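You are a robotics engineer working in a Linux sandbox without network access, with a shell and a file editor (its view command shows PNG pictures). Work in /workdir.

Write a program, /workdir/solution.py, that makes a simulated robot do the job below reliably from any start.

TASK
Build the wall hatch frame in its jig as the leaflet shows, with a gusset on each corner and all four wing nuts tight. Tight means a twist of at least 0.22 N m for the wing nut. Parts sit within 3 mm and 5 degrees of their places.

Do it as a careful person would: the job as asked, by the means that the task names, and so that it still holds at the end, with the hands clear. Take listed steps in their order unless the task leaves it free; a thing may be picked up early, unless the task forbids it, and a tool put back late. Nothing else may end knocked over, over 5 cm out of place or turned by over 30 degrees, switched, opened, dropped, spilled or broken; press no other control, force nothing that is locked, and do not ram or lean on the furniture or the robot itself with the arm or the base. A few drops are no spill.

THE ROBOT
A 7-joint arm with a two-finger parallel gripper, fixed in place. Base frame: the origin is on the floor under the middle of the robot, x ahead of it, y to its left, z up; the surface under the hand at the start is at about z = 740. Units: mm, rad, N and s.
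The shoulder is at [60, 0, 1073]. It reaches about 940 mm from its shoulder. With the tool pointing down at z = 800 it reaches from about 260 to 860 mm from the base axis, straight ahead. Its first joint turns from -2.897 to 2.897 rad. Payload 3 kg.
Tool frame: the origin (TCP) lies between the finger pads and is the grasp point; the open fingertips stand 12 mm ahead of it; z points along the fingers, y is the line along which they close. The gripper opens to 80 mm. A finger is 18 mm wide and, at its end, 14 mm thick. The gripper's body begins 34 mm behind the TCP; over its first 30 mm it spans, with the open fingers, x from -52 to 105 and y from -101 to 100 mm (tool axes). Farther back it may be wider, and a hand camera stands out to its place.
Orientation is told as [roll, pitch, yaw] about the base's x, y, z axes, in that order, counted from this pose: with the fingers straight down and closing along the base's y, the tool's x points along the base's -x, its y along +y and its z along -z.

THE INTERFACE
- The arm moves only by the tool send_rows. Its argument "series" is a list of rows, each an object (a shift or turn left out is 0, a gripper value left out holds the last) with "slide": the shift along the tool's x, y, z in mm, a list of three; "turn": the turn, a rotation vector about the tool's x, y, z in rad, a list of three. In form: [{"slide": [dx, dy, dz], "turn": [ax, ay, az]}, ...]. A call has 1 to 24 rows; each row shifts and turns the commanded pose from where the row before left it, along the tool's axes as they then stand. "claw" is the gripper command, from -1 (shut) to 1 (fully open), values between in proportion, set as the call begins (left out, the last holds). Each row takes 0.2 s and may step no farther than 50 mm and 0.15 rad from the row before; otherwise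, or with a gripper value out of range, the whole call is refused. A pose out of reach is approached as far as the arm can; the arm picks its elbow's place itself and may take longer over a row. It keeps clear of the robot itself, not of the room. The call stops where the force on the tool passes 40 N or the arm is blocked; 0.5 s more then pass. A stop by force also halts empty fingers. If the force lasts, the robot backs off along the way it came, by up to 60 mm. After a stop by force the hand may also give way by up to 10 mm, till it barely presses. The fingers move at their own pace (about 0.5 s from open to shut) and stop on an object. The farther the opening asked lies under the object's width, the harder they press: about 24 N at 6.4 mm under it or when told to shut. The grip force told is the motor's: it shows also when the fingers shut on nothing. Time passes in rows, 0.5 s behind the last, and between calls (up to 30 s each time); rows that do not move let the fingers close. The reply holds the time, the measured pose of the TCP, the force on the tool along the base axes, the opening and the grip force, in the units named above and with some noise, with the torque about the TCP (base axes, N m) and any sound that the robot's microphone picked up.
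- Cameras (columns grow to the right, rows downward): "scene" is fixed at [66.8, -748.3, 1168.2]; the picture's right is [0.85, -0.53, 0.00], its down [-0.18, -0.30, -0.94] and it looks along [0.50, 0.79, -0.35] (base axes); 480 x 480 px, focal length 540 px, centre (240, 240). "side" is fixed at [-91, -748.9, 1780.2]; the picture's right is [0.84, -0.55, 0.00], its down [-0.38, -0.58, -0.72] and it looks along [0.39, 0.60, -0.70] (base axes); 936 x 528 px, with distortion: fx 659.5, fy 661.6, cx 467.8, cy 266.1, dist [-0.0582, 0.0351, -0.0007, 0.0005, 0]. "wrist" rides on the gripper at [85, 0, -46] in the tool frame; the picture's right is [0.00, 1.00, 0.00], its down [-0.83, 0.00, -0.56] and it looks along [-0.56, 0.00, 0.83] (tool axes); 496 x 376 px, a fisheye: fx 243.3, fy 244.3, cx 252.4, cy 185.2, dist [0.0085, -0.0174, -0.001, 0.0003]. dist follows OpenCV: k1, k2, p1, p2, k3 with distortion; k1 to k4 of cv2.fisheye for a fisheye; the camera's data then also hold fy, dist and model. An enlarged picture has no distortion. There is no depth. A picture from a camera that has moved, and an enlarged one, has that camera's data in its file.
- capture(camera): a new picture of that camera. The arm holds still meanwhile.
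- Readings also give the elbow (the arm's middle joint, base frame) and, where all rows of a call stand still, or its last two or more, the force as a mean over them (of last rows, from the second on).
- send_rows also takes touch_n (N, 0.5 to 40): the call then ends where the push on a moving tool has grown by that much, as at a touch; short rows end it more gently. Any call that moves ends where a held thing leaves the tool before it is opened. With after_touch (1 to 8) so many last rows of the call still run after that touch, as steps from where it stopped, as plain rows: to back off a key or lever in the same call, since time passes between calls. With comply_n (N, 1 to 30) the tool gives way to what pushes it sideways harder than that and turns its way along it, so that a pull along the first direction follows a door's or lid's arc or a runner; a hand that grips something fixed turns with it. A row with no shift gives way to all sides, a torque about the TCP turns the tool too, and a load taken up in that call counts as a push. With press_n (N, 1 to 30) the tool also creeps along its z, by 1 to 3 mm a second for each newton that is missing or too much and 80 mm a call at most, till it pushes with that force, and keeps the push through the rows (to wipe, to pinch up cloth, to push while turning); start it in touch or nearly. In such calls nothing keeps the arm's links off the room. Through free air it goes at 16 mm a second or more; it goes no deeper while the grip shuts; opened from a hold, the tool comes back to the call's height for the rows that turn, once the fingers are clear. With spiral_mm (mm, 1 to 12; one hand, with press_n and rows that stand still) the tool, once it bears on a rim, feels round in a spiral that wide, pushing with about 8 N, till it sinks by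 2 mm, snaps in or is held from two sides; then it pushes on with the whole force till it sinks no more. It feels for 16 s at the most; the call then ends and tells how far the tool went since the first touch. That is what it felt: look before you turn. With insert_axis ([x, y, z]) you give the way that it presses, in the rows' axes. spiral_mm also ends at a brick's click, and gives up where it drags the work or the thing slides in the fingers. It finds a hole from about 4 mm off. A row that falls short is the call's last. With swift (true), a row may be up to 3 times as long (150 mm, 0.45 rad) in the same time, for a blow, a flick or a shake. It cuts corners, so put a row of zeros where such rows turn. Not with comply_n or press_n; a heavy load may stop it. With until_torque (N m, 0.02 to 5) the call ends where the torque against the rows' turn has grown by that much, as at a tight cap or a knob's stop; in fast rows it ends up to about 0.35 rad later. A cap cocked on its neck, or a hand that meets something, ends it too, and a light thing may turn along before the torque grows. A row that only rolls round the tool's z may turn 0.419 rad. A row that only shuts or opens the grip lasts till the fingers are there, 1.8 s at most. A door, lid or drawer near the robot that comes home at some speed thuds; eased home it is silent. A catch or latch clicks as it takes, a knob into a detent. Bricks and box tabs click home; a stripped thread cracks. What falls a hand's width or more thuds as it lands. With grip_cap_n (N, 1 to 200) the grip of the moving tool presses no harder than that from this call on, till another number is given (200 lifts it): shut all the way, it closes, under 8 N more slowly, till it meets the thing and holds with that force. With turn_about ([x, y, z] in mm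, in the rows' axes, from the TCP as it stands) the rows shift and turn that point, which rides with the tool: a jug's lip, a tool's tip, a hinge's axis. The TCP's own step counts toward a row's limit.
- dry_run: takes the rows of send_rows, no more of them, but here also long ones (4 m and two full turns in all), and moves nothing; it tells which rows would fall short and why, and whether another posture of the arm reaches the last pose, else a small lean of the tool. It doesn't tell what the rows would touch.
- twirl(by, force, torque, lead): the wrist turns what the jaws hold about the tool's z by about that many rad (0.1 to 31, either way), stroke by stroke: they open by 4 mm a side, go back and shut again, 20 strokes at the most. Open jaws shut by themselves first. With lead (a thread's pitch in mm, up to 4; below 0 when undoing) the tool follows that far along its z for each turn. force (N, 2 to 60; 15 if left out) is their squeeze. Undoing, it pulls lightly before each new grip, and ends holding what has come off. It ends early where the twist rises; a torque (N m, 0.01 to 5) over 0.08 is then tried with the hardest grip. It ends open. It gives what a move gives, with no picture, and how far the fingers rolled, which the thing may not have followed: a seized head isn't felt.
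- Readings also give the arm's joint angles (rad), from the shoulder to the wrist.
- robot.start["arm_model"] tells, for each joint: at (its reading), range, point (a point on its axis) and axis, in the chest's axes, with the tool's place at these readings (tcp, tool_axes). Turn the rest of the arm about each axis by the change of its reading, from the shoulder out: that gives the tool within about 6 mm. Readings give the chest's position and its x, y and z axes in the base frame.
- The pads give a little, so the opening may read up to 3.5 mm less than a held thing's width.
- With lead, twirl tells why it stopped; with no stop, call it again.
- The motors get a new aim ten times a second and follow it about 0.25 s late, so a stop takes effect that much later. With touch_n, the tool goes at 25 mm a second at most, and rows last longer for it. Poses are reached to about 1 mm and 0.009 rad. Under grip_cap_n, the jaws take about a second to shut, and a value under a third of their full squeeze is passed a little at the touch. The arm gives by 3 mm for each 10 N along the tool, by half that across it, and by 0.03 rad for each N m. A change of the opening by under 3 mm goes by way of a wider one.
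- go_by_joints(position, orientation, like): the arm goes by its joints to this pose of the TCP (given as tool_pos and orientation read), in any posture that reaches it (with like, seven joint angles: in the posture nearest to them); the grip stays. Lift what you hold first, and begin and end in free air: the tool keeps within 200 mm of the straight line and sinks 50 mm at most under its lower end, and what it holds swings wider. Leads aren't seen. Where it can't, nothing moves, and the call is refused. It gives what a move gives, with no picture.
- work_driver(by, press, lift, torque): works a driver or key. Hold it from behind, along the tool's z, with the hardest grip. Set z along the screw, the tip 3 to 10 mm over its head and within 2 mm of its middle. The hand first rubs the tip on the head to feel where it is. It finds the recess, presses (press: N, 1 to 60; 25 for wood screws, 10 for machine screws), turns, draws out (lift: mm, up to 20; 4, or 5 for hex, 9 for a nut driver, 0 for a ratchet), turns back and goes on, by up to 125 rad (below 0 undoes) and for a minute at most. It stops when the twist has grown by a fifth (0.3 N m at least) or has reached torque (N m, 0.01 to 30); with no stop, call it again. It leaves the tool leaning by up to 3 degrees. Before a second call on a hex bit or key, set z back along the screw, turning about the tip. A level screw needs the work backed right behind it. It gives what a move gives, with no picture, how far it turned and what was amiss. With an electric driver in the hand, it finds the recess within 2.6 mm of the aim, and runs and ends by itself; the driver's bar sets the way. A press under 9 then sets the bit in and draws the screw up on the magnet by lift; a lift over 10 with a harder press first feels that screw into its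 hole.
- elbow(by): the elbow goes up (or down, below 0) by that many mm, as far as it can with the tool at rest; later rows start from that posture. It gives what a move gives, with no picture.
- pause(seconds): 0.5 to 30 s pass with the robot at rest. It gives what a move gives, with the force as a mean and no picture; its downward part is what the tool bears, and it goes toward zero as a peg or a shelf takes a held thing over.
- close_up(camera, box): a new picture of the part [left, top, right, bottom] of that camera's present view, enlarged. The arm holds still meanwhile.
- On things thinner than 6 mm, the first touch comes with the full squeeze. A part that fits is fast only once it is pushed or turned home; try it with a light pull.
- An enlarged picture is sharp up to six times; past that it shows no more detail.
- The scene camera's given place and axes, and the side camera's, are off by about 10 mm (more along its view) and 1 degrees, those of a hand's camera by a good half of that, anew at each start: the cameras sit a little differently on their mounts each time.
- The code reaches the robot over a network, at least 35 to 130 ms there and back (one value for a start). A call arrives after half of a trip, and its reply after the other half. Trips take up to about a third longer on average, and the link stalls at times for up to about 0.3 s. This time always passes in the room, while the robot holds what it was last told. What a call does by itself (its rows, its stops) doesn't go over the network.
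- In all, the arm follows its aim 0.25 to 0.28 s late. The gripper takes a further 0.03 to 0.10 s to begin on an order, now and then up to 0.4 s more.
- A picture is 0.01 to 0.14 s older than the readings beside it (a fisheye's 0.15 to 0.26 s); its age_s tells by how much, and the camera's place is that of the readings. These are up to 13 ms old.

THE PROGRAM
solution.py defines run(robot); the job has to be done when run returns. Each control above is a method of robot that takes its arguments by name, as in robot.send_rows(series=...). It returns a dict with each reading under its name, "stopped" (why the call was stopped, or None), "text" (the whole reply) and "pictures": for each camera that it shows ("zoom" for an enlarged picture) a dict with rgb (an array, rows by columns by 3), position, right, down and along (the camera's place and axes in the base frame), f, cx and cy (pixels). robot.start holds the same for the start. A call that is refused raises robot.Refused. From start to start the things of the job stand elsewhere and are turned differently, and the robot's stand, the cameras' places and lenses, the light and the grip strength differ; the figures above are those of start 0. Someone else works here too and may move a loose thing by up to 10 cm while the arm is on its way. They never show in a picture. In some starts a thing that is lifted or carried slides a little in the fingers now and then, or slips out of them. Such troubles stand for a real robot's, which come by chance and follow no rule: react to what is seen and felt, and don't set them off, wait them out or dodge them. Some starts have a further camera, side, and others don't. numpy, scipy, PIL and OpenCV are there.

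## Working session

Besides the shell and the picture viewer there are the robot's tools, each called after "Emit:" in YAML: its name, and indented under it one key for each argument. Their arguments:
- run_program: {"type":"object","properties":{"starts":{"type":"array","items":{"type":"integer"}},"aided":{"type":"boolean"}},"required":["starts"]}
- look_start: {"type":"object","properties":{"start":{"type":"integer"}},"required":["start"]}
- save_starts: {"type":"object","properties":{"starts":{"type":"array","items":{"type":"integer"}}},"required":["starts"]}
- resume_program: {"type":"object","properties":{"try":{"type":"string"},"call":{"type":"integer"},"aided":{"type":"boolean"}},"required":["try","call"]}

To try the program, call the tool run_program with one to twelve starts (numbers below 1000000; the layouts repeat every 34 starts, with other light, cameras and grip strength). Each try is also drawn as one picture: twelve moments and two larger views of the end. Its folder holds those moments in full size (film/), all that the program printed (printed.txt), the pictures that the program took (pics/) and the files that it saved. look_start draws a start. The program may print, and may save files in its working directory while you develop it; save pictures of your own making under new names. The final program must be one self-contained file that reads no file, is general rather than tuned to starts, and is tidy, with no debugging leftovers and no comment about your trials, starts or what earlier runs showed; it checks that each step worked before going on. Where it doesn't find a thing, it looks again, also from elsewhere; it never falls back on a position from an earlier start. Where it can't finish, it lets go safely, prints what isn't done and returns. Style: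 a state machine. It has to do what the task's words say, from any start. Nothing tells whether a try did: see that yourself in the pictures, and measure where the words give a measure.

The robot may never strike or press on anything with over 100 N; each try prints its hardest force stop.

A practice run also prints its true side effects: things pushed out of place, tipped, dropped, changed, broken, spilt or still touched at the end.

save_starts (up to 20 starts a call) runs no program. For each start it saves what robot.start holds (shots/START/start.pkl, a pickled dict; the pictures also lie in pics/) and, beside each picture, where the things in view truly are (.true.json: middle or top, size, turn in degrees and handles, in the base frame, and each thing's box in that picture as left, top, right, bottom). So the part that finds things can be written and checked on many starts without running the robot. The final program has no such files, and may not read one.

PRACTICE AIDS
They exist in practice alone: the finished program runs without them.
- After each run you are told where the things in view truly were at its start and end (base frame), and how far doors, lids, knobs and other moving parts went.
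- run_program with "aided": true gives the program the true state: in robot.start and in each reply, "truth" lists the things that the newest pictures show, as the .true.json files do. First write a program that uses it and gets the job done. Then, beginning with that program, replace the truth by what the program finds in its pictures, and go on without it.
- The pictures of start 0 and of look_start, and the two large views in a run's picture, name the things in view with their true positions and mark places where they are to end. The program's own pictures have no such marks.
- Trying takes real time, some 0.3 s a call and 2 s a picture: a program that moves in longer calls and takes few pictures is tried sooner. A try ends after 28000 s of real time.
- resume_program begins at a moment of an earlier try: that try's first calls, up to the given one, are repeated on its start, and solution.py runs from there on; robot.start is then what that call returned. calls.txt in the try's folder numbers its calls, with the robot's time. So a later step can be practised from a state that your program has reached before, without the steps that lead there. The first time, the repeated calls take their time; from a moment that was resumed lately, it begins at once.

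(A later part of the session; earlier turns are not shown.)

```bash
cd /workdir/dev; cat src/60_job.py
```

```text
# ---------------------------------------------------------------- the job

FIRM = np.array([3, 0.7, 0.1, 0.001, 0.01, 0.001])         # how a part can lie between the pads otherwise than thought
SLID = np.array([10, 0.1, 5, 0.001, 0.3, 0.001])
SEATED = np.array([0.4, 0.4, 0.01, 1e-5, 1e-5, 0.003])     # how a part of the frame can
RISEN = np.array([1, 1, 3, 0.02, 0.03, 0.02])
FINE = (1.5, 1, 0.8)
NUDGES = (0, 0), (0, 0), (0, .9), (0, -.9), (1.3, 0), (-1.3, 0)
PIVOT_TORQUE = 170.                                        # N mm that the pads bear without letting a part tilt
TIGHT = 0.4                                                # N m, with a margin over the 0.22 asked for
PUSH_POINTS = {RAIL: [(-70, 0, 0), (70, 0, 0)], END_STUD: [(-30, 0, 0), (30, 0, 0)], INNER_STUD: [(-75, 0, 0), (75, 0, 0)],
               BLOCK: [(-15, 0, 0), (15, 0, 0)], GUSSET: [(5, 5, 0)]}
WINGS_FREE = 43.                                           # the opening that lets a nut's wings pass
SPARE_ROOM = 3.5                                           # so much of the margins round the hand is given up at need
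NO_WAY = -3.                                               # with less leeway than this a route would hit something
MOST_SETBACKS, MOST_PLANS, MOST_SEARCHES = 15, 60, 14


class Job:
    """The state machine: each state is a method that gives the next one.  A setback in any state leads to `recover`."""

    def __init__(self, robot):
        self.arm = Arm(robot)
        self.jig = self.world = self.white = self.plan = None
        self.held = None                     # the pose of the part in the hand, in the tool frame
        self.setbacks = self.plans_made = self.searches_made = self.attempt = self.searches = 0
        self.rims, self.proven, self.risen = [], [], []
        self.inspected = RAIL                # the kind of part whose turn it was at the last inspection

    def step(self, state):
        try:
            return state()
        except Exception as setback:
            print(f'{state.__name__}: {setback}')
            self.setbacks += 1
            return self.recover if self.setbacks < MOST_SETBACKS else self.stop

    def run(self, state):
        while state:
            state = self.step(state)

    # ---- moving and looking

    def legs_to(self, goal):
        arm, world = self.arm, self.world
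        if world is None:
            return [[goal]]
        load = boxes() if self.held is None else moved(self.held, self.plan.part.kind.bulk)
        path, room = world.route(arm.pose, goal, load, self.plan.part if len(load) else None)
        if room < NO_WAY and norm((goal - arm.pose)[:2, 3]) > 80:
            raise Setback('there is no clear way')
        return world.legs(arm.pose, path)

    def travel(self, goal, again=True, **options):
        arm, legs = self.arm, self.legs_to(goal)
        for leg in legs:
            if arm.move(*leg, **options):
                raise Setback('the hand was stopped on its way')
            if norm((arm.pose - leg[-1])[:3, 3]) > 25 or norm(turn_of(inv(arm.pose) @ leg[-1])) > 0.2:
                arm.unwind()
                if again:
                    return self.travel(goal, False, **options)
                raise Setback('the arm does not get there')
            if self.world and self.world.cramped(leg[-1]) and not (arm.loaded and leg is legs[-1]):
                arm.raise_elbow()

    def view_of(self, point, distance, tilt, turn=0.):
        self.travel(looking_at(point, distance, bearing(point) + turn, tilt, self.arm.mount), claw=1)
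        return self.arm.look()

    def jig_views(self):
        return [self.view_of(self.jig[:3, 3], 300, tilt, turn) for turn, tilt in ((PI, 0.6), (PI / 2, 0.5), (-PI / 2, 0.7), (0, 0.45))]

    def bench_views(self, aside=0.):
        points = carry(self.jig, [(x + aside, y, -PLATE) for x, y in BENCH_LOOKS])
        return [self.view_of(point, 400, np.clip((norm((point - SHOULDER)[:2]) - 360) / 570, 0, 0.7)) for point in points]

    def look_at(self, part):
        return self.arm.look(170 if part.kind.radius > 90 else 110, part.pose[:3, 3])

    def rate_from_here(self, part, **options):
        """Fits the part's pose to a new picture; gives the merit."""
        part.pose, merit = rate(part.kind, part.pose, [self.look_at(part)], self.world.occluders(part), self.white, **options)
        return merit

    def closer_views(self, views, kind, T):
        """Enlarged pictures of a place, from where the three nearest of these views were taken."""
        middle, closer = carry(T, kind.inside.mean(0)), []
        for view in sorted((view for view in views if view.shows(middle)), key=lambda view: norm(view.eye - middle))[:3]:
            self.travel(view.tool)
            closer.append(self.arm.look(int(min(135, 35 + 0.7 * kind.radius)), middle))
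        return closer

    def find_stray(self, kind, views):
        """Tells whether a missing part of that kind has been found."""
        found = [self.world.confirm(kind, T, self.closer_views(views, kind, T), self.white)
                 for T in self.world.guesses(kind, views, self.white)]
        T, merit = max(found, key=second, default=(None, 0))
        if merit > 0.4:
            self.world.add_stray(kind, T)
        return merit > 0.4

    def look_in_hand(self):
        """Finds how the part lies between the pads.  Gives the view and the share of the part's edges that fit.
        The pads centre the part: if it seems to lie to one side, the camera does."""
        arm, part, tool = self.arm, self.plan.part, self.arm.pose
        view, others = arm.look(135 if part.kind.radius > 20 else 80, tool[:3, 3]), self.world.occluders(part)
        firm, loose = FIRM + self.plan.grip.spot.play * np.array([0, 0, 0, 0, 0, 0.1]), SLID.copy()
        if part.kind is NUT:                 # too small to show its distance; it is taken at a known height and sinks later
            firm[[0, 2]] = loose[[0, 2]] = (0.2, 3) if arm.loaded else (4, 0.1)
        T, share = fit(part.kind.shape, tool @ self.held, [view], others, firm, tool, FINE)
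        centring = pose((0, (self.held - inv(tool) @ T)[1, 3], 0))
        self.held = centring @ inv(tool) @ T
        if share > 0.75:
            arm.mount = centring @ arm.mount
            view.set_mount(arm.mount)
        else:
            slid = max((fit(part.kind.shape, tool @ pose(loose[:3] * (x, 0, z), (0, pitch, 0)) @ self.held, [view], others, loose, tool)
                        for x in (0, -.5, .5) for z in (0, 1.2) for pitch in (0, -.2, .2)), key=second)
            if slid[1] > share + 0.08:
                self.held, share = inv(tool) @ slid[0], slid[1]
        part.pose = tool @ self.held
        return view, share

    def let_go(self, opening):
        self.arm.open(opening)
        self.held = None

    # ---- states: finding things

    def find_jig(self):
        guesses = [T[:3, 3] for T in jig_guesses(self.arm.robot.start['pictures'].values())]
        for point in guesses + [carry(flat(0, 0, TABLE_Z, turn), (560, 0, 0)) for turn in (0, 0.4, 0.8, -0.4, -0.8)]:
            seen = find_cleats(self.view_of(point, 400, 0.35))
            if seen:
                self.jig = seen[0]
                return self.survey
        print('The jig is not in sight.')
        return self.stop

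    def survey(self):
        views = self.jig_views() + self.bench_views()
        jig, mount, share = calibrate(views, self.jig, self.arm.mount)
        if share < 0.4:
            raise Setback('the pictures of the jig do not agree')
        self.jig, self.arm.mount, self.white = jig, mount, plate_tint(views, jig)
        self.world = World(jig, find_leaflet(views, jig @ flat(0, 0, -PLATE), self.white)[0])
        for kind in BLOCK, GUSSET, END_STUD, RAIL, INNER_STUD, NUT:
            self.world.take_stock(kind, views, self.white)
        return self.choose

    def search(self):
        """Looks over the bench again, each time from other places, for what has moved or is missing."""
        world = self.world
        self.searches_made += 1
        if self.searches_made > MOST_SEARCHES:
            return self.finish
        views = self.bench_views(aside=(0, 50, -30)[self.searches])
        for part in world.loose():
            part.pose, merit = rate(part.kind, part.pose, views, world.occluders(part), self.white)
            if merit < 0.4:
                world.strike_off(part)
        for kind in KINDS:
            while world.missing(kind) and self.find_stray(kind, views):
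                pass
        self.searches = (self.searches + 1) * any(map(world.missing, KINDS)) % 3
        if self.searches:
            return self.search
        return self.choose if not world.free_slots() or world.loose(world.free_slots()[0].kind) else self.finish

    def choose(self):
        world, self.plan = self.world, None
        kind = world.free_slots()[0].kind if world.free_slots() else None
        self.plans_made += 1
        if self.plans_made > MOST_PLANS:
            return self.finish
        if kind is not self.inspected:
            self.inspected = kind
            return self.inspect
        if kind is None:
            return self.next_nut
        if not world.loose(kind):
            return self.search
        self.plan = next(filter(None, itertools.chain(world.plans(), world.plans(most=IMPOSSIBLE + SPARE_ROOM))), None)
        if self.plan is None:
            print(f'No {kind.name} can be got at.')
            return self.finish
        return self.approach

    # ---- states: fetching a part

    def approach(self):
        plan, part = self.plan, self.plan.part
        self.world.misses.append(part.pose @ plan.grip.tool)
        self.travel(self.world.hover(part.pose @ plan.grip.tool), claw=claw_for(plan.opening))
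        self.world.misses.pop()
        if self.rate_from_here(part) < 0.4:
            raise Setback(f'the {part.kind.name} is not where it was')
        return self.tip_up if isinstance(plan.grip, Tipping) else self.grasp

    def tip_up(self):
        arm, way, part = self.arm, self.plan.grip, self.plan.part
        over = shifted(self.world.settled(part.kind, part.pose) @ way.tool, 8 * UP)
        if arm.move(over, step=10, touch_n=4):
            raise Setback(f'the hand touched something on its way down to the {part.kind.name}')
        arm.settle(over, 0.7)
        arm.lower(over[2, 3] - 10, step=2, touch_n=2.5)
        arm.lower(arm.pose[2, 3] - 2.5)
        arm.follow(way.path)
        arm.rise(50)
        self.world.strike_off(part)
        return self.search

    def grasp(self):
        arm, grip, part = self.arm, self.plan.grip, self.plan.part
        tool = part.pose @ grip.tool
        tips = corners(moved(tool, finger_boxes(self.plan.opening)))[:, 2].min()
        over = shifted(tool, UP * (corners(moved(part.pose, part.kind.bulk))[:, 2].max() - tips + 4))
        self.world.misses.append(tool)
        for goal, within in (over, 0.8 if grip.width > 70 else 1.5), (tool, 1.5):
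            if arm.move(goal, step=10, touch_n=4):
                raise Setback(f'the hand touched something on its way down to the {part.kind.name}')
            arm.settle(goal, within)
        arm.shut()
        miss = inv(arm.pose) @ tool
        self.held = pose(miss[:3, 3] * (1, 0, 1), turn_of(miss) * (0, 1, 0)) @ inv(grip.hold)
        allowed = 0.6 * grip.width if part.toppled() else min(2.5, grip.width / 2)
        if abs(arm.width - grip.width + 0.7) > allowed or (self.plan.slot and self.look_in_hand()[1] < 0.42):
            self.let_go(self.plan.opening)
            raise Setback(f'the fingers did not get the {part.kind.name} as meant')
        self.world.misses.pop()
        arm.loaded = True
        return self.bring

    def bring(self):
        plan, self.attempt = self.plan, 0
        self.rims = JOINTS[plan.part.kind].rims if plan.slot else [14]
        if plan.slot and plan.part.kind is NUT:
            plan.goal = plan.goal @ flat(0, 0, 0, stroke_end(plan.goal) + PI - tool_angles(plan.goal @ inv(self.held))[0])
        self.travel(shifted(plan.goal @ inv(self.held), UP * (self.rims[0] + 8)))
        return self.aim if plan.slot else self.set_down

    def set_down(self):
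        arm, plan, part = self.arm, self.plan, self.plan.part
        if not part.toppled():
            self.look_in_hand()
        tool = plan.goal @ inv(self.held)
        arm.move(shifted(tool, 10 * UP), step=10, touch_n=3)
        arm.lower(tool[2, 3] - 10, step=2, touch_n=3)
        self.let_go(plan.grip.width + 16)
        part.pose, part.in_reach = plan.goal, not part.toppled()
        arm.move(shifted(arm.pose, 60 * UP))
        if part.toppled() or self.rate_from_here(part) < 0.4:
            self.world.strike_off(part)
            return self.search
        return self.choose

    # ---- states: fitting a part

    def home(self):
        """The tool's pose when the part in the hand is in its place."""
        return self.world.seat(self.plan.part.kind, self.plan.goal) @ flat(*NUDGES[self.attempt], 0) @ inv(self.held)

    def try_again(self, why):
        """Draws the part back over the edge that it has to pass."""
        self.arm.lower(self.home()[2, 3] + self.rims[0] + 4, step=4)
        if self.attempt + 1 == len(NUDGES):
            raise Setback(f'the {self.plan.part.kind.name} {why}')
        self.attempt += 1
        return self.aim

    def aim(self):
        world, part = self.world, self.plan.part
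        view, share = self.look_in_hand()
        if share < 0.42:
            raise Setback(f'the {part.kind.name} has moved in the fingers')
        for mate in {world.mate(part.kind, end) for end in carry(self.plan.goal, JOINTS[part.kind].ends)} - {None}:
            T, share = fit(mate.kind.shape, mate.pose, [view], world.occluders(mate), SEATED, reaches=FINE)
            if share > 0.5:
                mate.pose = T
        return self.start_thread if part.kind is NUT else self.enter

    def wiggle(self, radius, push):
        joint, home = JOINTS[self.plan.part.kind], self.home()
        middle = carry(home @ self.held, joint.ends.mean(0))
        self.arm.wiggle(home, middle, radius, 0.5 * radius / joint.lever, push)

    def enter(self):
        arm, joint, home = self.arm, JOINTS[self.plan.part.kind], self.home()
        rim = home[2, 3] + self.rims[0]
        push = np.clip(PIVOT_TORQUE / norm(carry(self.held, joint.ends)[:, :2], axis=1).max(), 1.3, 4)
        arm.settle(shifted(home, UP * (self.rims[0] + 3)), 0.6, joint.lever)
        arm.lower(rim - 5, step=2, touch_n=min(push, 2.2))
        for radius in 0.6, 1.1, 1.6, 2.2:
            if arm.pose[2, 3] > rim - 3.5:
                self.wiggle(radius, push)
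        if arm.pose[2, 3] > rim - 3.5:
            return self.try_again('does not go in')
        ahead = [height for height in self.rims if home[2, 3] + height - 3.5 < arm.pose[2, 3]]
        self.rims = ahead or self.rims[-1:]
        return self.enter if ahead else self.press

    def press(self):
        arm, z = self.arm, self.home()[2, 3]
        arm.lower(z - 1.5, step=3, touch_n=8, comply_n=1.5)
        for push in 4, 8:
            if arm.pose[2, 3] > z + 1.2:
                self.wiggle(0.6, push)
        return self.release if arm.pose[2, 3] < z + 1.7 else self.try_again('does not go home')

    def release(self):
        part = self.plan.part
        self.let_go(self.plan.grip.width + 9)
        self.world.add_to_frame(self.plan)
        self.arm.move(shifted(self.arm.pose, 60 * UP))
        return self.choose if self.rate_from_here(part, reaches=(2, *FINE)) > 0.4 else self.inspect

    def inspect(self):
        """Looks the frame over from four sides, for parts that stand proud or are gone."""
        world, views = self.world, self.jig_views()
        self.plan, self.risen = None, []
        for part in [part for part in world.parts if part.slot]:
            T, merit = rate(part.kind, part.pose, views, world.occluders(part), self.white, freedom=RISEN, reaches=(3, 2, *FINE))
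            if merit < 0.2:
                world.strike_off(part)
                raise Setback(f'one {part.kind.name} is not in its place')
            if part.kind is not NUT and (carry(T, part.kind.body) - carry(part.meant, part.kind.body))[:, 2].max() > 2:
                self.risen.append(part)
        return self.push_home

    def push_home(self):
        """Pushes the parts that stand proud down with the shut fingers."""
        if not self.risen:
            return self.choose
        part = self.risen.pop(0)
        top = carry(part.pose, (0, 0, part.kind.body[:, 2].max()))
        for end in carry(part.pose, PUSH_POINTS[part.kind]):
            tool = tool_pose((*end[:2], top[2] + 12), bearing(end))
            self.travel(shifted(tool, 10 * UP), claw=-1)
            self.arm.lower(tool[2, 3] - 4, step=2, touch_n=8)
            self.arm.lower(tool[2, 3] + 10)
        return self.push_home

    # ---- states: the wing nuts

    def start_thread(self):
        """Half a turn with a light push; then a light pull must meet the weight of the frame."""
        arm, home = self.arm, self.home()
        arm.settle(shifted(home, UP * (self.rims[0] + 3)), 0.5, 0)
        hanging = arm.force[2]
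        arm.lower(home[2, 3] + 3, step=2, touch_n=2.5)
        if self.attempt:
            self.wiggle(1, 3)
        turning = [row(self.held @ flat(0, 0, 0, -0.149) @ inv(self.held))] * 21
        arm.rows(turning + [STILL] * 3, press_n=3, insert_axis=(-self.held[:3, 2]).tolist())
        z = arm.pose[2, 3]
        arm.lower(z + 3.5, step=2)
        if arm.force[2] > hanging - 0.8 and not 1 < home[2, 3] + self.rims[0] - z < 3:
            return self.try_again('does not catch its thread')
        arm.lower(z, step=2)
        self.let_go(WINGS_FREE)
        self.world.add_to_frame(self.plan)
        arm.settle(self.nut_grip(self.plan.part, wrist_yaw(arm.pose)), 2, 0)
        return self.tighten

    def nut_grip(self, nut, yaw):
        return tool_pose(carry(self.world.seat(NUT, nut.meant), USUAL_GRIPS[NUT][0].hold[:3, 3]), yaw)

    def stroke_start(self, nut, wings):
        """The tool's pose at the start of a stroke, with the pads along wings that have that yaw."""
        least = stroke_end(nut.meant) + 0.6
        return self.nut_grip(nut, least + (wings - least) % PI)

    def tighten(self):
        """Half turns by the hub; near the end the wings bear on the pads, and the twist is read at rest."""
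        arm, nut = self.arm, self.plan.part
        end = stroke_end(nut.meant)
        for _ in range(20):
            start = self.stroke_start(nut, wrist_yaw(arm.pose))
            arm.roll(wrist_yaw(arm.pose) - wrist_yaw(start), claw=claw_for(WINGS_FREE))
            arm.settle(start, 0.8, 0)
            if arm.roll(wrist_yaw(arm.pose) - end, claw=-1, until_torque=0.2):
                while arm.torque[2] < TIGHT and wrist_yaw(arm.pose) > end - 0.3:
                    arm.roll(0.09)
            if arm.width < 8:
                arm.open(WINGS_FREE)
                self.world.strike_off(nut)
                raise Setback('the wing nut is not on its bolt')
            if arm.torque[2] >= TIGHT:
                break
        else:
            print('One wing nut does not get tight.')
        arm.open(WINGS_FREE)
        arm.move(shifted(arm.pose, 30 * UP))
        view, at = self.look_at(nut), self.world.seat(NUT, nut.meant)[:3, 3]
        nut.pose, _ = max((fit(NUT.shape, flat(*at, wrist_yaw(arm.pose) + lag), [view], reaches=FINE) for lag in (0, .2, .4, .6)),
                          key=second)
        return self.choose

    def next_nut(self):
        """When all is built, tries each nut once more: the frame may have settled under it."""
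        slot = next((slot for slot in self.world.slots if slot.kind is NUT and slot not in self.proven), None)
        if slot is None:
            return self.finish
        self.proven.append(slot)
        self.plan = Plan(slot.part, None, WINGS_FREE, slot.part.meant, slot, 0)
        start = self.stroke_start(slot.part, yaw_of(slot.part.pose))
        self.travel(shifted(start, 20 * UP), claw=claw_for(WINGS_FREE))
        self.arm.move(start, step=10, touch_n=4)
        return self.tighten

    # ---- states: trouble and the end

    def recover(self):
        """Puts down what the hand still holds; else looks for the part again."""
        plan, world = self.plan, self.world
        if world is None:
            return self.find_jig
        if self.arm.loaded:
            goal = world.parking(plan.part, plan.grip.spot.rest, inv(self.held), plan.grip.width)
            plan.slot, plan.goal = None, plan.origin if goal is None else goal
            return self.bring
        self.held = None
        self.arm.rise(50)
        if plan and plan.part in world.loose():
            world.strike_off(plan.part)
        return self.search

    def finish(self):
        self.view_of(self.jig[:3, 3], 330, 0.4)
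        return self.stop

    def stop(self):
        """Lets go of whatever is still held, low over what is under it, and tells what is not done."""
        if self.arm.loaded:
            self.arm.loaded = False
            self.arm.lower(TABLE_Z + 14, step=5, touch_n=3)
            self.arm.open(self.arm.width + 16)
            self.arm.move(shifted(self.arm.pose, 100 * UP))
        for kind in KINDS:
            left = len(self.world.free_slots(kind)) if self.world else kind.count
            if left:
                print(f'Not done: {left} x {kind.name}.')


def stroke_end(T):
    """The tool's yaw at the end of a half turn that keeps the camera on the robot's side of this place."""
    return bearing(T[:3, 3]) + 0.2 - PI / 2


def run(robot):
    job = Job(robot)
    job.run(job.find_jig)
```

View /workdir/dev/m_fl.png

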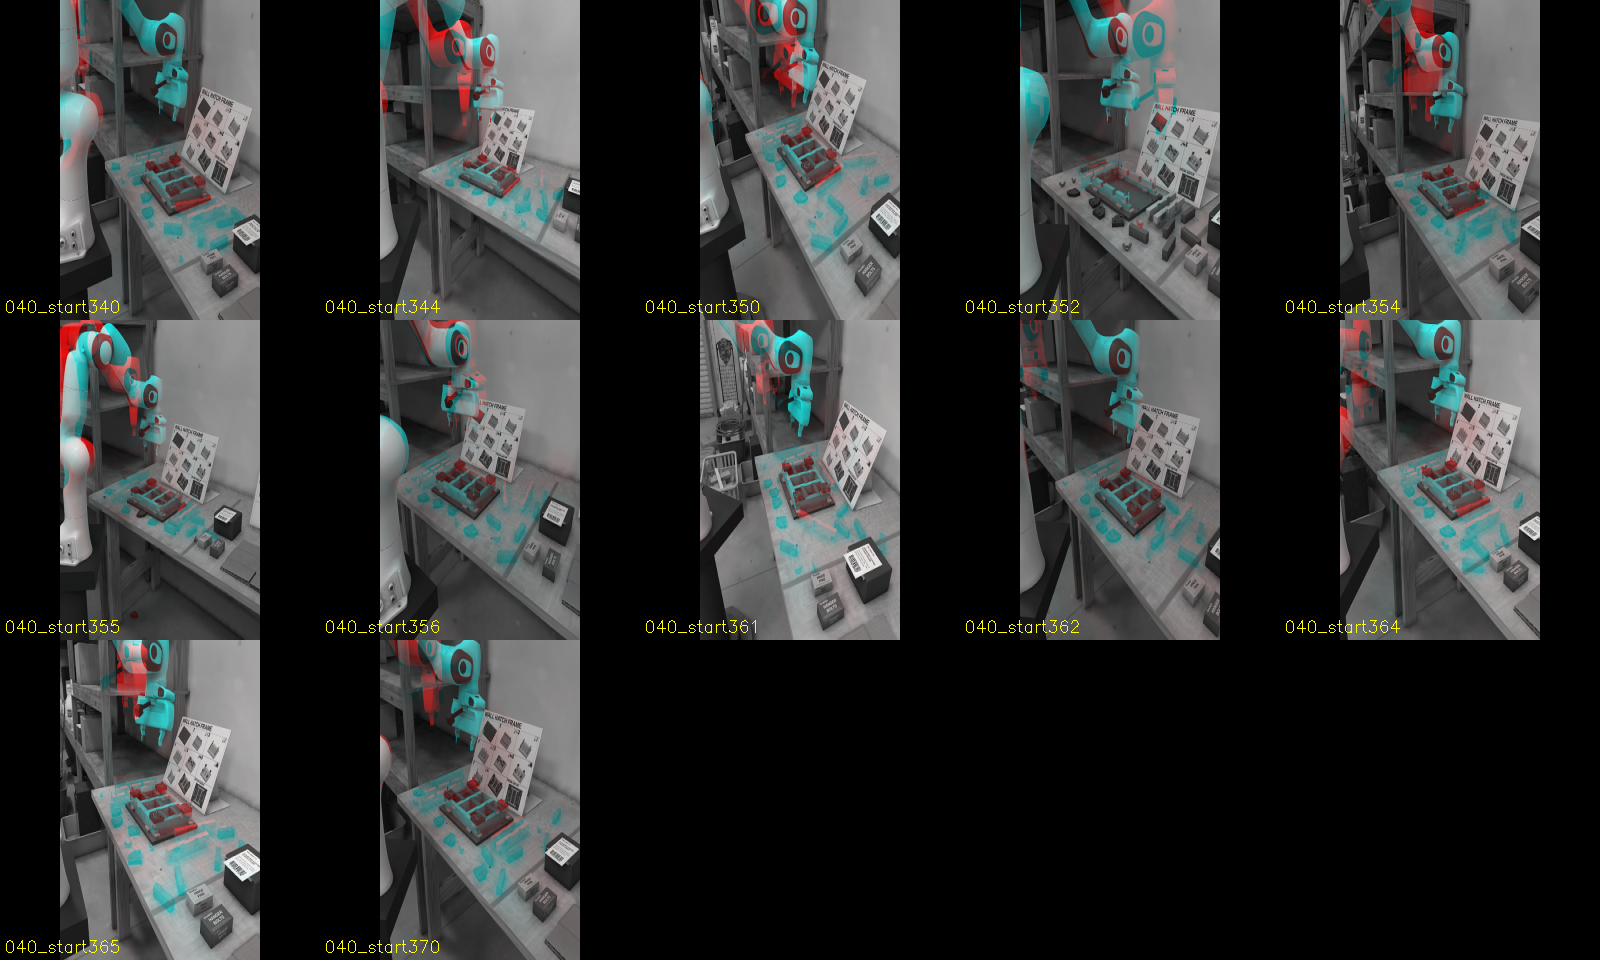

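```bash
cd /workdir/dev; cat x5.py; cat build.py; cat src/40_arm.py
```

```text
def until(job, state, *names):
    while state and state.__name__ not in names: state = job.step(state)
    return state
def TEST(job):
    W = job.world; B = inv(W.bench)
    def at(x, y): return min(W.parts, key=lambda p: norm((B @ p.pose)[:2, 3] - (x, y)))
    for xy in (331, 154), (421, 202):
        for _ in range(3):
            if norm((B @ at(*xy).pose)[:2, 3] - xy) > 30: break
            job.plan = W.plan_parking(at(*xy), IMPOSSIBLE + SPARE_ROOM)
            if job.plan: until(job, job.approach, 'choose')
            else: log('no plan', xy)
    for xy, turn in ((290, -187), .8), ((-315, 16), .6), ((-118, -137), 1.1):
        part = at(*xy); kind = part.kind
        grip = Grip(SPOTS[NUT][1], 0, (0, 0, .75, 0, 0)) if kind is NUT else Grip(SPOTS[kind][0], 0, (0, 6, 0, 0, 0))
        if kind is NUT:
            grip = min((Grip(SPOTS[NUT][1], f, (0, 0, l, 0, 0)) for f in (0, PI) for l in (.7, -.7)), key=lambda g: W.take_cost(kind, part.pose, g, W.obstacles(part))[0])
        else:
            grip = min((Grip(s, f, (0, 6, 0, 0, 0)) for f in (0, PI) for s in SPOTS[kind] if s.at[0] == 0 and s.yaw == 0), key=lambda g: W.take_cost(kind, part.pose, g, W.obstacles(part))[0])
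        goal = W.parking(part, np.eye(4), grip.hold, grip.width)
        job.plan = Plan(part, grip, grip.width + 14, part.pose if goal is None else goal, None, 0)
        if until(job, job.approach, 'choose', 'set_down').__name__ == 'choose': continue
        arm = job.arm
        if kind is NUT:
            T = arm.pose @ pose(turn=(0, -np.sign(tool_angles(arm.pose)[1]) * turn * np.sign((tool_angles(arm.pose @ pose(turn=(0, .01, 0))) - tool_angles(arm.pose))[1]), 0)); arm.move(T)
        else:
            arm.move(shifted(arm.pose, 25 * UP)); arm.move(arm.pose @ pose(turn=(turn, 0, 0)))
        job.let_go(grip.width + 25); arm.rise(60); W.strike_off(part)
    state = job.search
    while state:
        state = until(job, job.step(state), 'approach', 'finish')
        if state.__name__ == 'finish' or not job.plan.part.toppled(): break
"""build.py [final] [-r RUN CK] [-x extra.py] [-s 'stop expression']"""
import sys,glob,pickle,base64
a=sys.argv[1:]
s=''.join(open(f).read() for f in sorted(glob.glob('/workdir/dev/src/*.py')))
if 'final' not in a:
    s+=open('/workdir/dev/wrap.py').read()
    if '-r' in a:
        i=a.index('-r'); d=pickle.load(open(f'/workdir/runs/{a[i+1]}/dev.pkl','rb'))
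        n,name,blob=d['ck'][int(a[i+2])] if a[i+2].isdigit() else (d['calls'][-1][0],a[i+2],d['last'])
        s+=f'RESUME = ({n}, {name!r}, {base64.b64encode(blob)!r})\n'; print('resume',a[i+1],'call',n,name)
    if '-s' in a: s+=f"def STOP(job, name): return {a[a.index('-s')+1]}\n"
    if '-x' in a: s+=open(a[a.index('-x')+1]).read()
compile(s,'solution.py','exec'); open('/workdir/solution.py','w').write(s)


# ---------------------------------------------------------------- the arm

SHOULDER = np.array([60., 0., 1073.])
UPPER_ARM, FOREARM, FOREARM_BEND, WRIST_OFFSET, WRIST_TO_TCP = 326.6, 392.8, 0.2116, 88., 207.
FOREARM_BODY = boxes((-45, 45, -55, 105, -230, 45), (-22, 22, 105, 126, -40, 22))        # it bulges to the left
ROLL_MIDDLE, ROLL_HALF_RANGE = 0.785, 2.86             # of the tool's yaw, counted from the way the arm points


def bearing(point):
    return np.arctan2(point[1] - SHOULDER[1], point[0] - SHOULDER[0])


def posture(T):
    """The wrist's place, the forearm's direction and the way from the wrist to the last joint, with the elbow up."""
    hub, z = T[:3, 3] - WRIST_TO_TCP * T[:3, 2] - SHOULDER, T[:3, 2]
    out = unit(hub * (1, 1, 0))
    offset = unit(out - z * (out @ z))
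    for _ in range(4):
        wrist = hub - WRIST_OFFSET * offset
        stretch, ahead = norm(wrist), unit(wrist * (1, 1, 0))
        cosine = (FOREARM ** 2 + stretch ** 2 - UPPER_ARM ** 2) / (2 * FOREARM * stretch)
        slope = np.arcsin(wrist[2] / stretch) - np.arccos(min(cosine, 1)) - FOREARM_BEND
        forearm = ahead * np.cos(slope) + UP * np.sin(slope)
        offset = unit(forearm - z * (forearm @ z))
    return SHOULDER + wrist, forearm, offset


def wrist_roll(T, offset):
    """How far the last joint is from the middle of its range."""
    return wrap(np.arctan2(-offset @ T[:3, 1], -offset @ T[:3, 0]) - ROLL_MIDDLE)


def wrist_yaw(T):
    """The tool's yaw, unwound so that the last joint stays within its range."""
    about = bearing(T[:3, 3]) + ROLL_MIDDLE + wrist_roll(T, posture(T)[2])
    return about + wrap(tool_angles(T)[0] - about)


def strain(T):
    """How hard the tool pose is to reach: 0 if easy, 1 or more if not at all."""
    wrist, forearm, offset = posture(T)
    stretch, out = norm(wrist - SHOULDER), unit((wrist + WRIST_OFFSET * offset - SHOULDER) * (1, 1, 0))
    bend = np.arccos(forearm @ T[:3, 2]) * np.sign(offset @ out - 0.3)
    roll = abs(wrist_roll(T, offset))
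    return max(0, (stretch - 690) / 24, (250 - stretch) / 35, (0.2 - bend) / 0.15, (roll - ROLL_HALF_RANGE + 0.5) / 0.3)


def forearm_boxes(T):
    """The forearm at this tool pose, with the elbow up."""
    wrist, forearm, offset = posture(T)
    left, link = np.cross(offset, T[:3, 2]), pose(wrist)
    link[:3, :3] = np.c_[np.cross(left, forearm), left, forearm]
    return moved(link, FOREARM_BODY)


class Setback(Exception):
    """A step has not worked."""


STILL = {'slide': [0, 0, 0], 'turn': [0, 0, 0]}


class Arm:
    def __init__(self, robot):
        self.robot = robot
        self.loaded = False                  # whether the fingers should have something between them
        self.read(robot.start)
        self.mount = told_mount(robot.start['pictures']['wrist'], self.pose)

    def read(self, reply):
        self.pose = tool_pose(reply['tool_pos'], *reply['orientation'][::-1])
        self.force, self.torque = np.array(reply.get('mean force', reply['contact_force'])), np.array(reply['wrist_torque'])
        self.width, self.joints = reply['width'], reply['joint angles']
        if self.loaded and self.width < 1:
            self.loaded = False
            raise Setback('the part has slipped out of the fingers')
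        return reply['stopped']

    def rows(self, rows, **options):
        """Sends the rows as far as the arm can follow them; gives why they were stopped, or None."""
        for i in range(0, len(rows), 24):
            reply = self.robot.send_rows(series=rows[i:i + 24], **options)
            if self.read(reply) or 'out of reach' in reply['text']:
                return reply['stopped']

    def follow(self, path, **options):
        """Makes the steps of that path from where the tool is told to be."""
        return self.rows([row(inv(a) @ b) for a, b in zip(path, path[1:])] + [STILL] * 2, **options)

    def move(self, *goals, step=45., **options):
        """Straight from goal to goal, easing in and out of each."""
        path = [self.pose]
        for goal in goals:
            path += between(path[-1], goal, step)
        return self.follow(path, **options)

    def settle(self, goal, within, lever=30., tries=9):
        """Moves toward the goal till a point `lever` from the TCP is that near on the level."""
        for attempt in range(tries):
            miss, turn = (goal - self.pose)[:3, 3], turn_of(goal @ inv(self.pose))
            if norm(miss[:2]) + lever * abs(turn[2]) < within * (1 + attempt / tries) and abs(miss[2]) < 1 and norm(turn) < 0.015:
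                break
            share = 0.7 if attempt else 1
            self.move(pose(self.pose[:3, 3] + share * miss, share * turn) @ shifted(self.pose, -self.pose[:3, 3]), step=20)

    def lower(self, z, **options):
        """Straight down or up to that height."""
        return self.move(shifted(self.pose, UP * (z - self.pose[2, 3])), **options)

    def rise(self, by):
        """Comes to rest and goes straight up."""
        self.rows([STILL] * 2)
        self.lower(self.pose[2, 3] + by, step=20)

    def unwind(self):
        """Brings the last joint back from near an end of its range, and the elbow up."""
        wound = self.joints[6] + ROLL_MIDDLE
        if abs(wound) > ROLL_HALF_RANGE - 0.3:
            self.roll(-np.sign(wound) * 1.2)
        self.raise_elbow()

    def raise_elbow(self):
        """The elbow drifts sideways as the arm moves; this brings it back over the line from shoulder to wrist."""
        (_, lift, swivel, bend, _, nod, _), (wrist, _, offset) = self.joints, posture(self.pose)
        heading, spin = bearing(wrist), -ROLL_MIDDLE - wrist_roll(self.pose, offset)
        if abs(swivel) > 0.15:
            with contextlib.suppress(self.robot.Refused):
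                self.read(self.robot.go_by_joints(position=self.pose[:3, 3].tolist(), orientation=tool_angles(self.pose)[::-1].tolist(),
                                                  like=[heading, lift, 0, bend, 0, nod, spin]))

    def wiggle(self, over, middle, radius, yaw, push):
        """Presses down over that pose while the point `middle` goes twice round a circle and swings by the yaw."""
        level = shifted(over, UP * (self.pose - over)[2, 3])
        goals = [pose(middle + radius * np.array([np.cos(t), np.sin(t), 0]), UP * yaw * np.sin(t / 2)) @ shifted(level, -middle)
                 for t in np.arange(12) * PI / 3]
        self.move(*goals, level, press_n=float(push), insert_axis=(-UP @ self.pose[:3, :3]).tolist())

    def roll(self, by, step=0.4, **options):
        """Turns about the tool's z, once the fingers have done what they are told."""
        return self.rows([STILL] * 2 * ('claw' in options) + roll_rows(by, step) + [STILL] * 3, **options)

    def shut(self):
        self.rows([STILL] * 3, claw=-1)

    def open(self, width):
        self.loaded = False
        self.rows([STILL] * 3, claw=claw_for(width))

    def look(self, half=135, at=None):
        """An enlarged picture of the hand camera, round its middle or round a point."""
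        picture = self.robot.start['pictures']['wrist']
        middle = np.array([picture['cx'], picture['cy']])
        if at is not None:
            way = unit(carry(inv(self.pose @ self.mount), at))
            middle += picture['f'] * np.arccos(way[2]) * unit(way[:2])
        middle = np.clip(middle, half, np.array(picture['rgb'].shape[1::-1]) - half - (0, max(0, min(20, 376 - 2 * half))))
        box = [int(round(v)) for v in (*(middle - half), *(middle + half))]
        return View(self.robot.close_up(camera='wrist', box=box)['pictures']['zoom'], self.pose, self.width, self.mount)


def claw_for(width):
    return float(np.clip(width / 40 - 1, -1, 1))


def row(T):
    return {'slide': T[:3, 3].tolist(), 'turn': turn_of(T).tolist()}


def roll_rows(by, step):
    n = int(abs(by) / step) + 1
    return [{'turn': [0, 0, float(by / n)]}] * n


def between(A, B, step):
    """Tool poses that lead from A to B, with half steps at both ends."""
    a, b = (np.r_[T[:3, 3], wrist_yaw(T), tool_angles(T)[1:]] for T in (A, B))
    n = int(max(norm(b[:3] - a[:3]) / step, (abs(b[3] - a[3]) + norm(b[4:] - a[4:])) / 0.14)) + 1
    shares = np.r_[np.arange(0.5, n), n] / n if n > 1 else [1]
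    return [tool_pose(v[:3], *v[3:]) for v in (a + (b - a) * share for share in shares)]


def looking_at(point, distance, yaw, tilt, mount):
    """The tool pose whose camera looks at the point, tilted from straight down toward the yaw."""
    T = tool_pose((0, 0, 0), yaw, np.arccos(mount[2, 2]) - tilt)
    camera = T @ mount
    return shifted(T, point - distance * camera[:3, 2] - camera[:3, 3])
```

```bash
cd /workdir/dev; cat src/20_shapes.py; ls /workdir | head -30; ls /workdir/runs 2>/dev/null | tail -30
```

```text
# ---------------------------------------------------------------- shapes

class Shape:
    """A thing's edges as sample points (place, direction, the two faces' normals, rounding, convex or not),
    its upright round posts, and boxes that fill it."""

    def __init__(self, pitch=4.):
        self.pitch = pitch
        self.edges = np.zeros((0, 14))
        self.posts = []
        self.solid = boxes()

    def edge(self, a, b, face1, face2, rounding=0., convex=True):
        length = norm(b - a)
        n = min(30, max(2, round(length / self.pitch)))
        margin = min(1.5 / length, 0.2)
        rows = [np.r_[a + (b - a) * f, (b - a) / length, face1, face2, rounding, convex]
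                for f in margin + (1 - 2 * margin) * (np.arange(n) + .5) / n]
        self.edges = np.vstack([self.edges, rows])

    def ring(self, x, y, z, radius, facing=1, n=12, hole=True):
        for t in np.arange(n) * 2 * PI / n:
            c, s = np.cos(t), np.sin(t)
            row = np.r_[x + radius * c, y + radius * s, z, -s, c, 0, UP * facing, UP * facing if hole else (c, s, 0), 0, 1]
            self.edges = np.vstack([self.edges, row])
        return self

    def post(self, x, y, radius, z0, z1, n=8):
        self.posts.append((x, y, radius, z0, z1))
        return self.ring(x, y, z1, radius, n=n, hole=False)

    def prism(self, outline, through, rounding=0.2):
        """A convex outline swept along the vector `through`."""
        outline, through = np.array(outline, float), np.array(through, float)
        ends = np.roll(outline, -1, 0)
        sides = unit(np.cross(ends - outline, through))
        sides *= np.sign(sides[0] @ (outline[0] - outline.mean(0)))
        for a, b, side, before in zip(outline, ends, sides, np.roll(sides, 1, 0)):
            self.edge(a, b, -unit(through), side, rounding)
            self.edge(a + through, b + through, unit(through), side, rounding)
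            if side @ before < 0.8 and norm(through) > 5:
                self.edge(a, a + through, side, before, rounding)
        return self

    def block(self, span, cuts=(), rounding=0.8):
        """A box with boxes cut out of it."""
        B = np.array([span, *cuts], float).reshape(-1, 3, 2)
        grid = [np.unique(B[:, k]) for k in range(3)]
        middles = np.stack(np.meshgrid(*[(g[1:] + g[:-1]) / 2 for g in grid], indexing='ij'), -1)
        full = np.ones(middles.shape[:3], bool)
        for cut in B[1:]:
            full &= ~((middles > cut[:, 0]) & (middles < cut[:, 1])).all(-1)
        for j, k in np.ndindex(full.shape[1:]):
            for filled, i0, i1 in runs(full[:, j, k]):
                if filled:
                    self.fill((*grid[0][[i0, i1]], *grid[1][j:j + 2], *grid[2][k:k + 2]))
        E = np.eye(3)
        for w in range(3):
            u, v = (w + 1) % 3, (w + 2) % 3
            cells = np.pad(full, 1).transpose(w, u, v)[1:-1]
            for i, j in np.ndindex(len(grid[u]), len(grid[v])):
                for around, m0, m1 in runs(map(tuple, cells[:, i:i + 2, j:j + 2].reshape(-1, 4))):
                    if sum(around) in (1, 3):
                        convex = sum(around) == 1
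                        a, b = divmod(around.index(convex), 2)
                        base, out = E[u] * grid[u][i] + E[v] * grid[v][j], 1 if convex else -1
                        self.edge(base + E[w] * grid[w][m0], base + E[w] * grid[w][m1], E[u] * (1 - 2 * a) * out,
                                  E[v] * (1 - 2 * b) * out, rounding * convex, convex)
        return self

    def fill(self, *spans):
        self.solid = np.vstack([self.solid, boxes(*spans)])
        return self

    def outline(self, eye):
        """Points and directions of the edges that face the eye, and which of them are silhouettes."""
        P, along, face1, face2, rounding, convex = np.split(self.edges, [3, 6, 9, 12, 13], 1)
        sight = unit(eye - P)
        facing = np.sort([(sight * face1).sum(1), (sight * face2).sum(1)], 0)
        shown = np.where(convex[:, 0] > 0, facing[1], facing[0]) > 0.1
        rim, between = facing[0] <= 0, face1 + face2
        grazing = unit(np.cross(along, sight))
        grazing *= np.sign((grazing * between).sum(1, keepdims=True))
        P = P + rounding * (np.where(rim[:, None], grazing, unit(between)) - between)
        found = [np.c_[P, along, rim][shown]]
        for x, y, radius, z0, z1 in self.posts:
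            side = radius * unit(np.array([y - eye[1], eye[0] - x, 0]))
            found += [[np.r_[s * side + (x, y, z), UP, 1] for s in SIGNS for z in np.arange(z0 + 1, z1, 2.5)]]
        found = np.vstack(found)
        found = found[~hidden(self.solid, eye, found[:, :3])]
        return found[:, :3], found[:, 3:6], found[:, 6] > 0


def runs(values):
    """Each run of equal values, with its first index and the one past its last."""
    start = 0
    for value, group in itertools.groupby(values):
        end = start + len(list(group))
        yield value, start, end
        start = end


PLATE, HALF, TALL = 12., 9.5, 38.            # the plate's thickness; half width and height of the frame's timber
RAIL_Y, END_X, INNER_X, GROOVE_Y, DOWEL_X = 90.5, 130.5, 43.5, 33.9, 104.5
BOLT_TOP, GUSSET_THICK = 57., 12.
GUSSET_HOLE = np.array([-15.5, -15.5, 0.])
CLEATS = np.array([(a * x, b * y, dx, dy) for a in SIGNS for b in SIGNS
                   for x, y, dx, dy in ((87, 74.5, 16, 6), (87, 106.5, 16, 6), (147.5, 90.5, 7, 12))])


def jig_shape():
    """Its origin is the middle of the plate's top."""
    shape = Shape(6).block((-160, 160, -120, 120, -PLATE, 0), rounding=0.5)
    for x, y, dx, dy in CLEATS:
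        shape.block((x - dx, x + dx, y - dy, y + dy, 0, 10), rounding=1.8)
    return shape


def rail_shape():
    shape = Shape().block((-140, 140, -HALF, HALF, 0, TALL),
                          [(s * x - 10, s * x + 10, -HALF, HALF, 19, TALL) for s in SIGNS for x in (INNER_X, 130)])
    for s in SIGNS:
        shape.post(s * END_X, 0, 2.9, 21, BOLT_TOP).post(s * DOWEL_X, 0, 4, TALL, 46)
    return shape


def stud_shape(grooves, holes=()):
    """Grooves are given as their x and the side they are on."""
    shape = Shape().block((-100, 100, -HALF, HALF, 0, TALL),
                          [(s * 90 - 10, s * 90 + 10, -HALF, HALF, 0, 19) for s in SIGNS]
                          + [(x - 10, x + 10, *sorted((side * 4.5, side * HALF)), 12, TALL) for x, side in grooves])
    for x in holes:
        shape.ring(x, 0, TALL, 3.9).ring(x, 0, 19, 3.9, -1)
    return shape


def gusset_shape():
    outline = (-25, -25), (24.5, -25), (24.5, 2), (2, 24.5), (-25, 24.5)
    shape = Shape().prism([(x, y, 0) for x, y in outline], UP * GUSSET_THICK)
    for x, y, radius in (*GUSSET_HOLE[:2], 3.8), (10.5, -15.5, 4.7), (-15.5, 10.5, 4.7):
        shape.ring(x, y, GUSSET_THICK, radius).ring(x, y, 0, radius, -1)
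    return shape.fill((-24.5, 24, -24.5, 2, 0, 12), (-24.5, 2, -24.5, 24, 0, 12), (0, 13, 0, 13, 0, 12))


def nut_shape():
    shape = Shape(2.5).post(0, 0, 6.8, 0, 9, 24).ring(0, 0, 0, 6.8, -1, 24, hole=False)
    shape.ring(0, 0, 9, 3.4, n=20).ring(0, 0, 0, 3.4, -1, 20)
    for s in SIGNS:
        wing = (6.5, 4), (10, 5), (16, 11.5), (16.5, 15), (14.5, 18), (9.5, 18), (5, 9)
        shape.prism([(s * x, -1.5, z) for x, z in wing], (0, 3, 0))
        shape.fill((*sorted((s * 8.5, s * 15)), -1.3, 1.3, 10, 17))
    return shape.fill((-5, 5, -4.5, 4.5, 0, 8.5))
dev
pics
runs
shots
solution.py
start0
030_start16
031_start16
032_start16
033_start16
034_start16
035_start16
036_start16
037_start16
038_start21
039_start25
039_start26
039_start27
039_start28
039_start29
039_start30
039_start31
039_start32
039_start33
040_start340
040_start344
040_start350
040_start352
040_start354
040_start355
040_start356
040_start361
040_start362
040_start364
040_start365
040_start370
```

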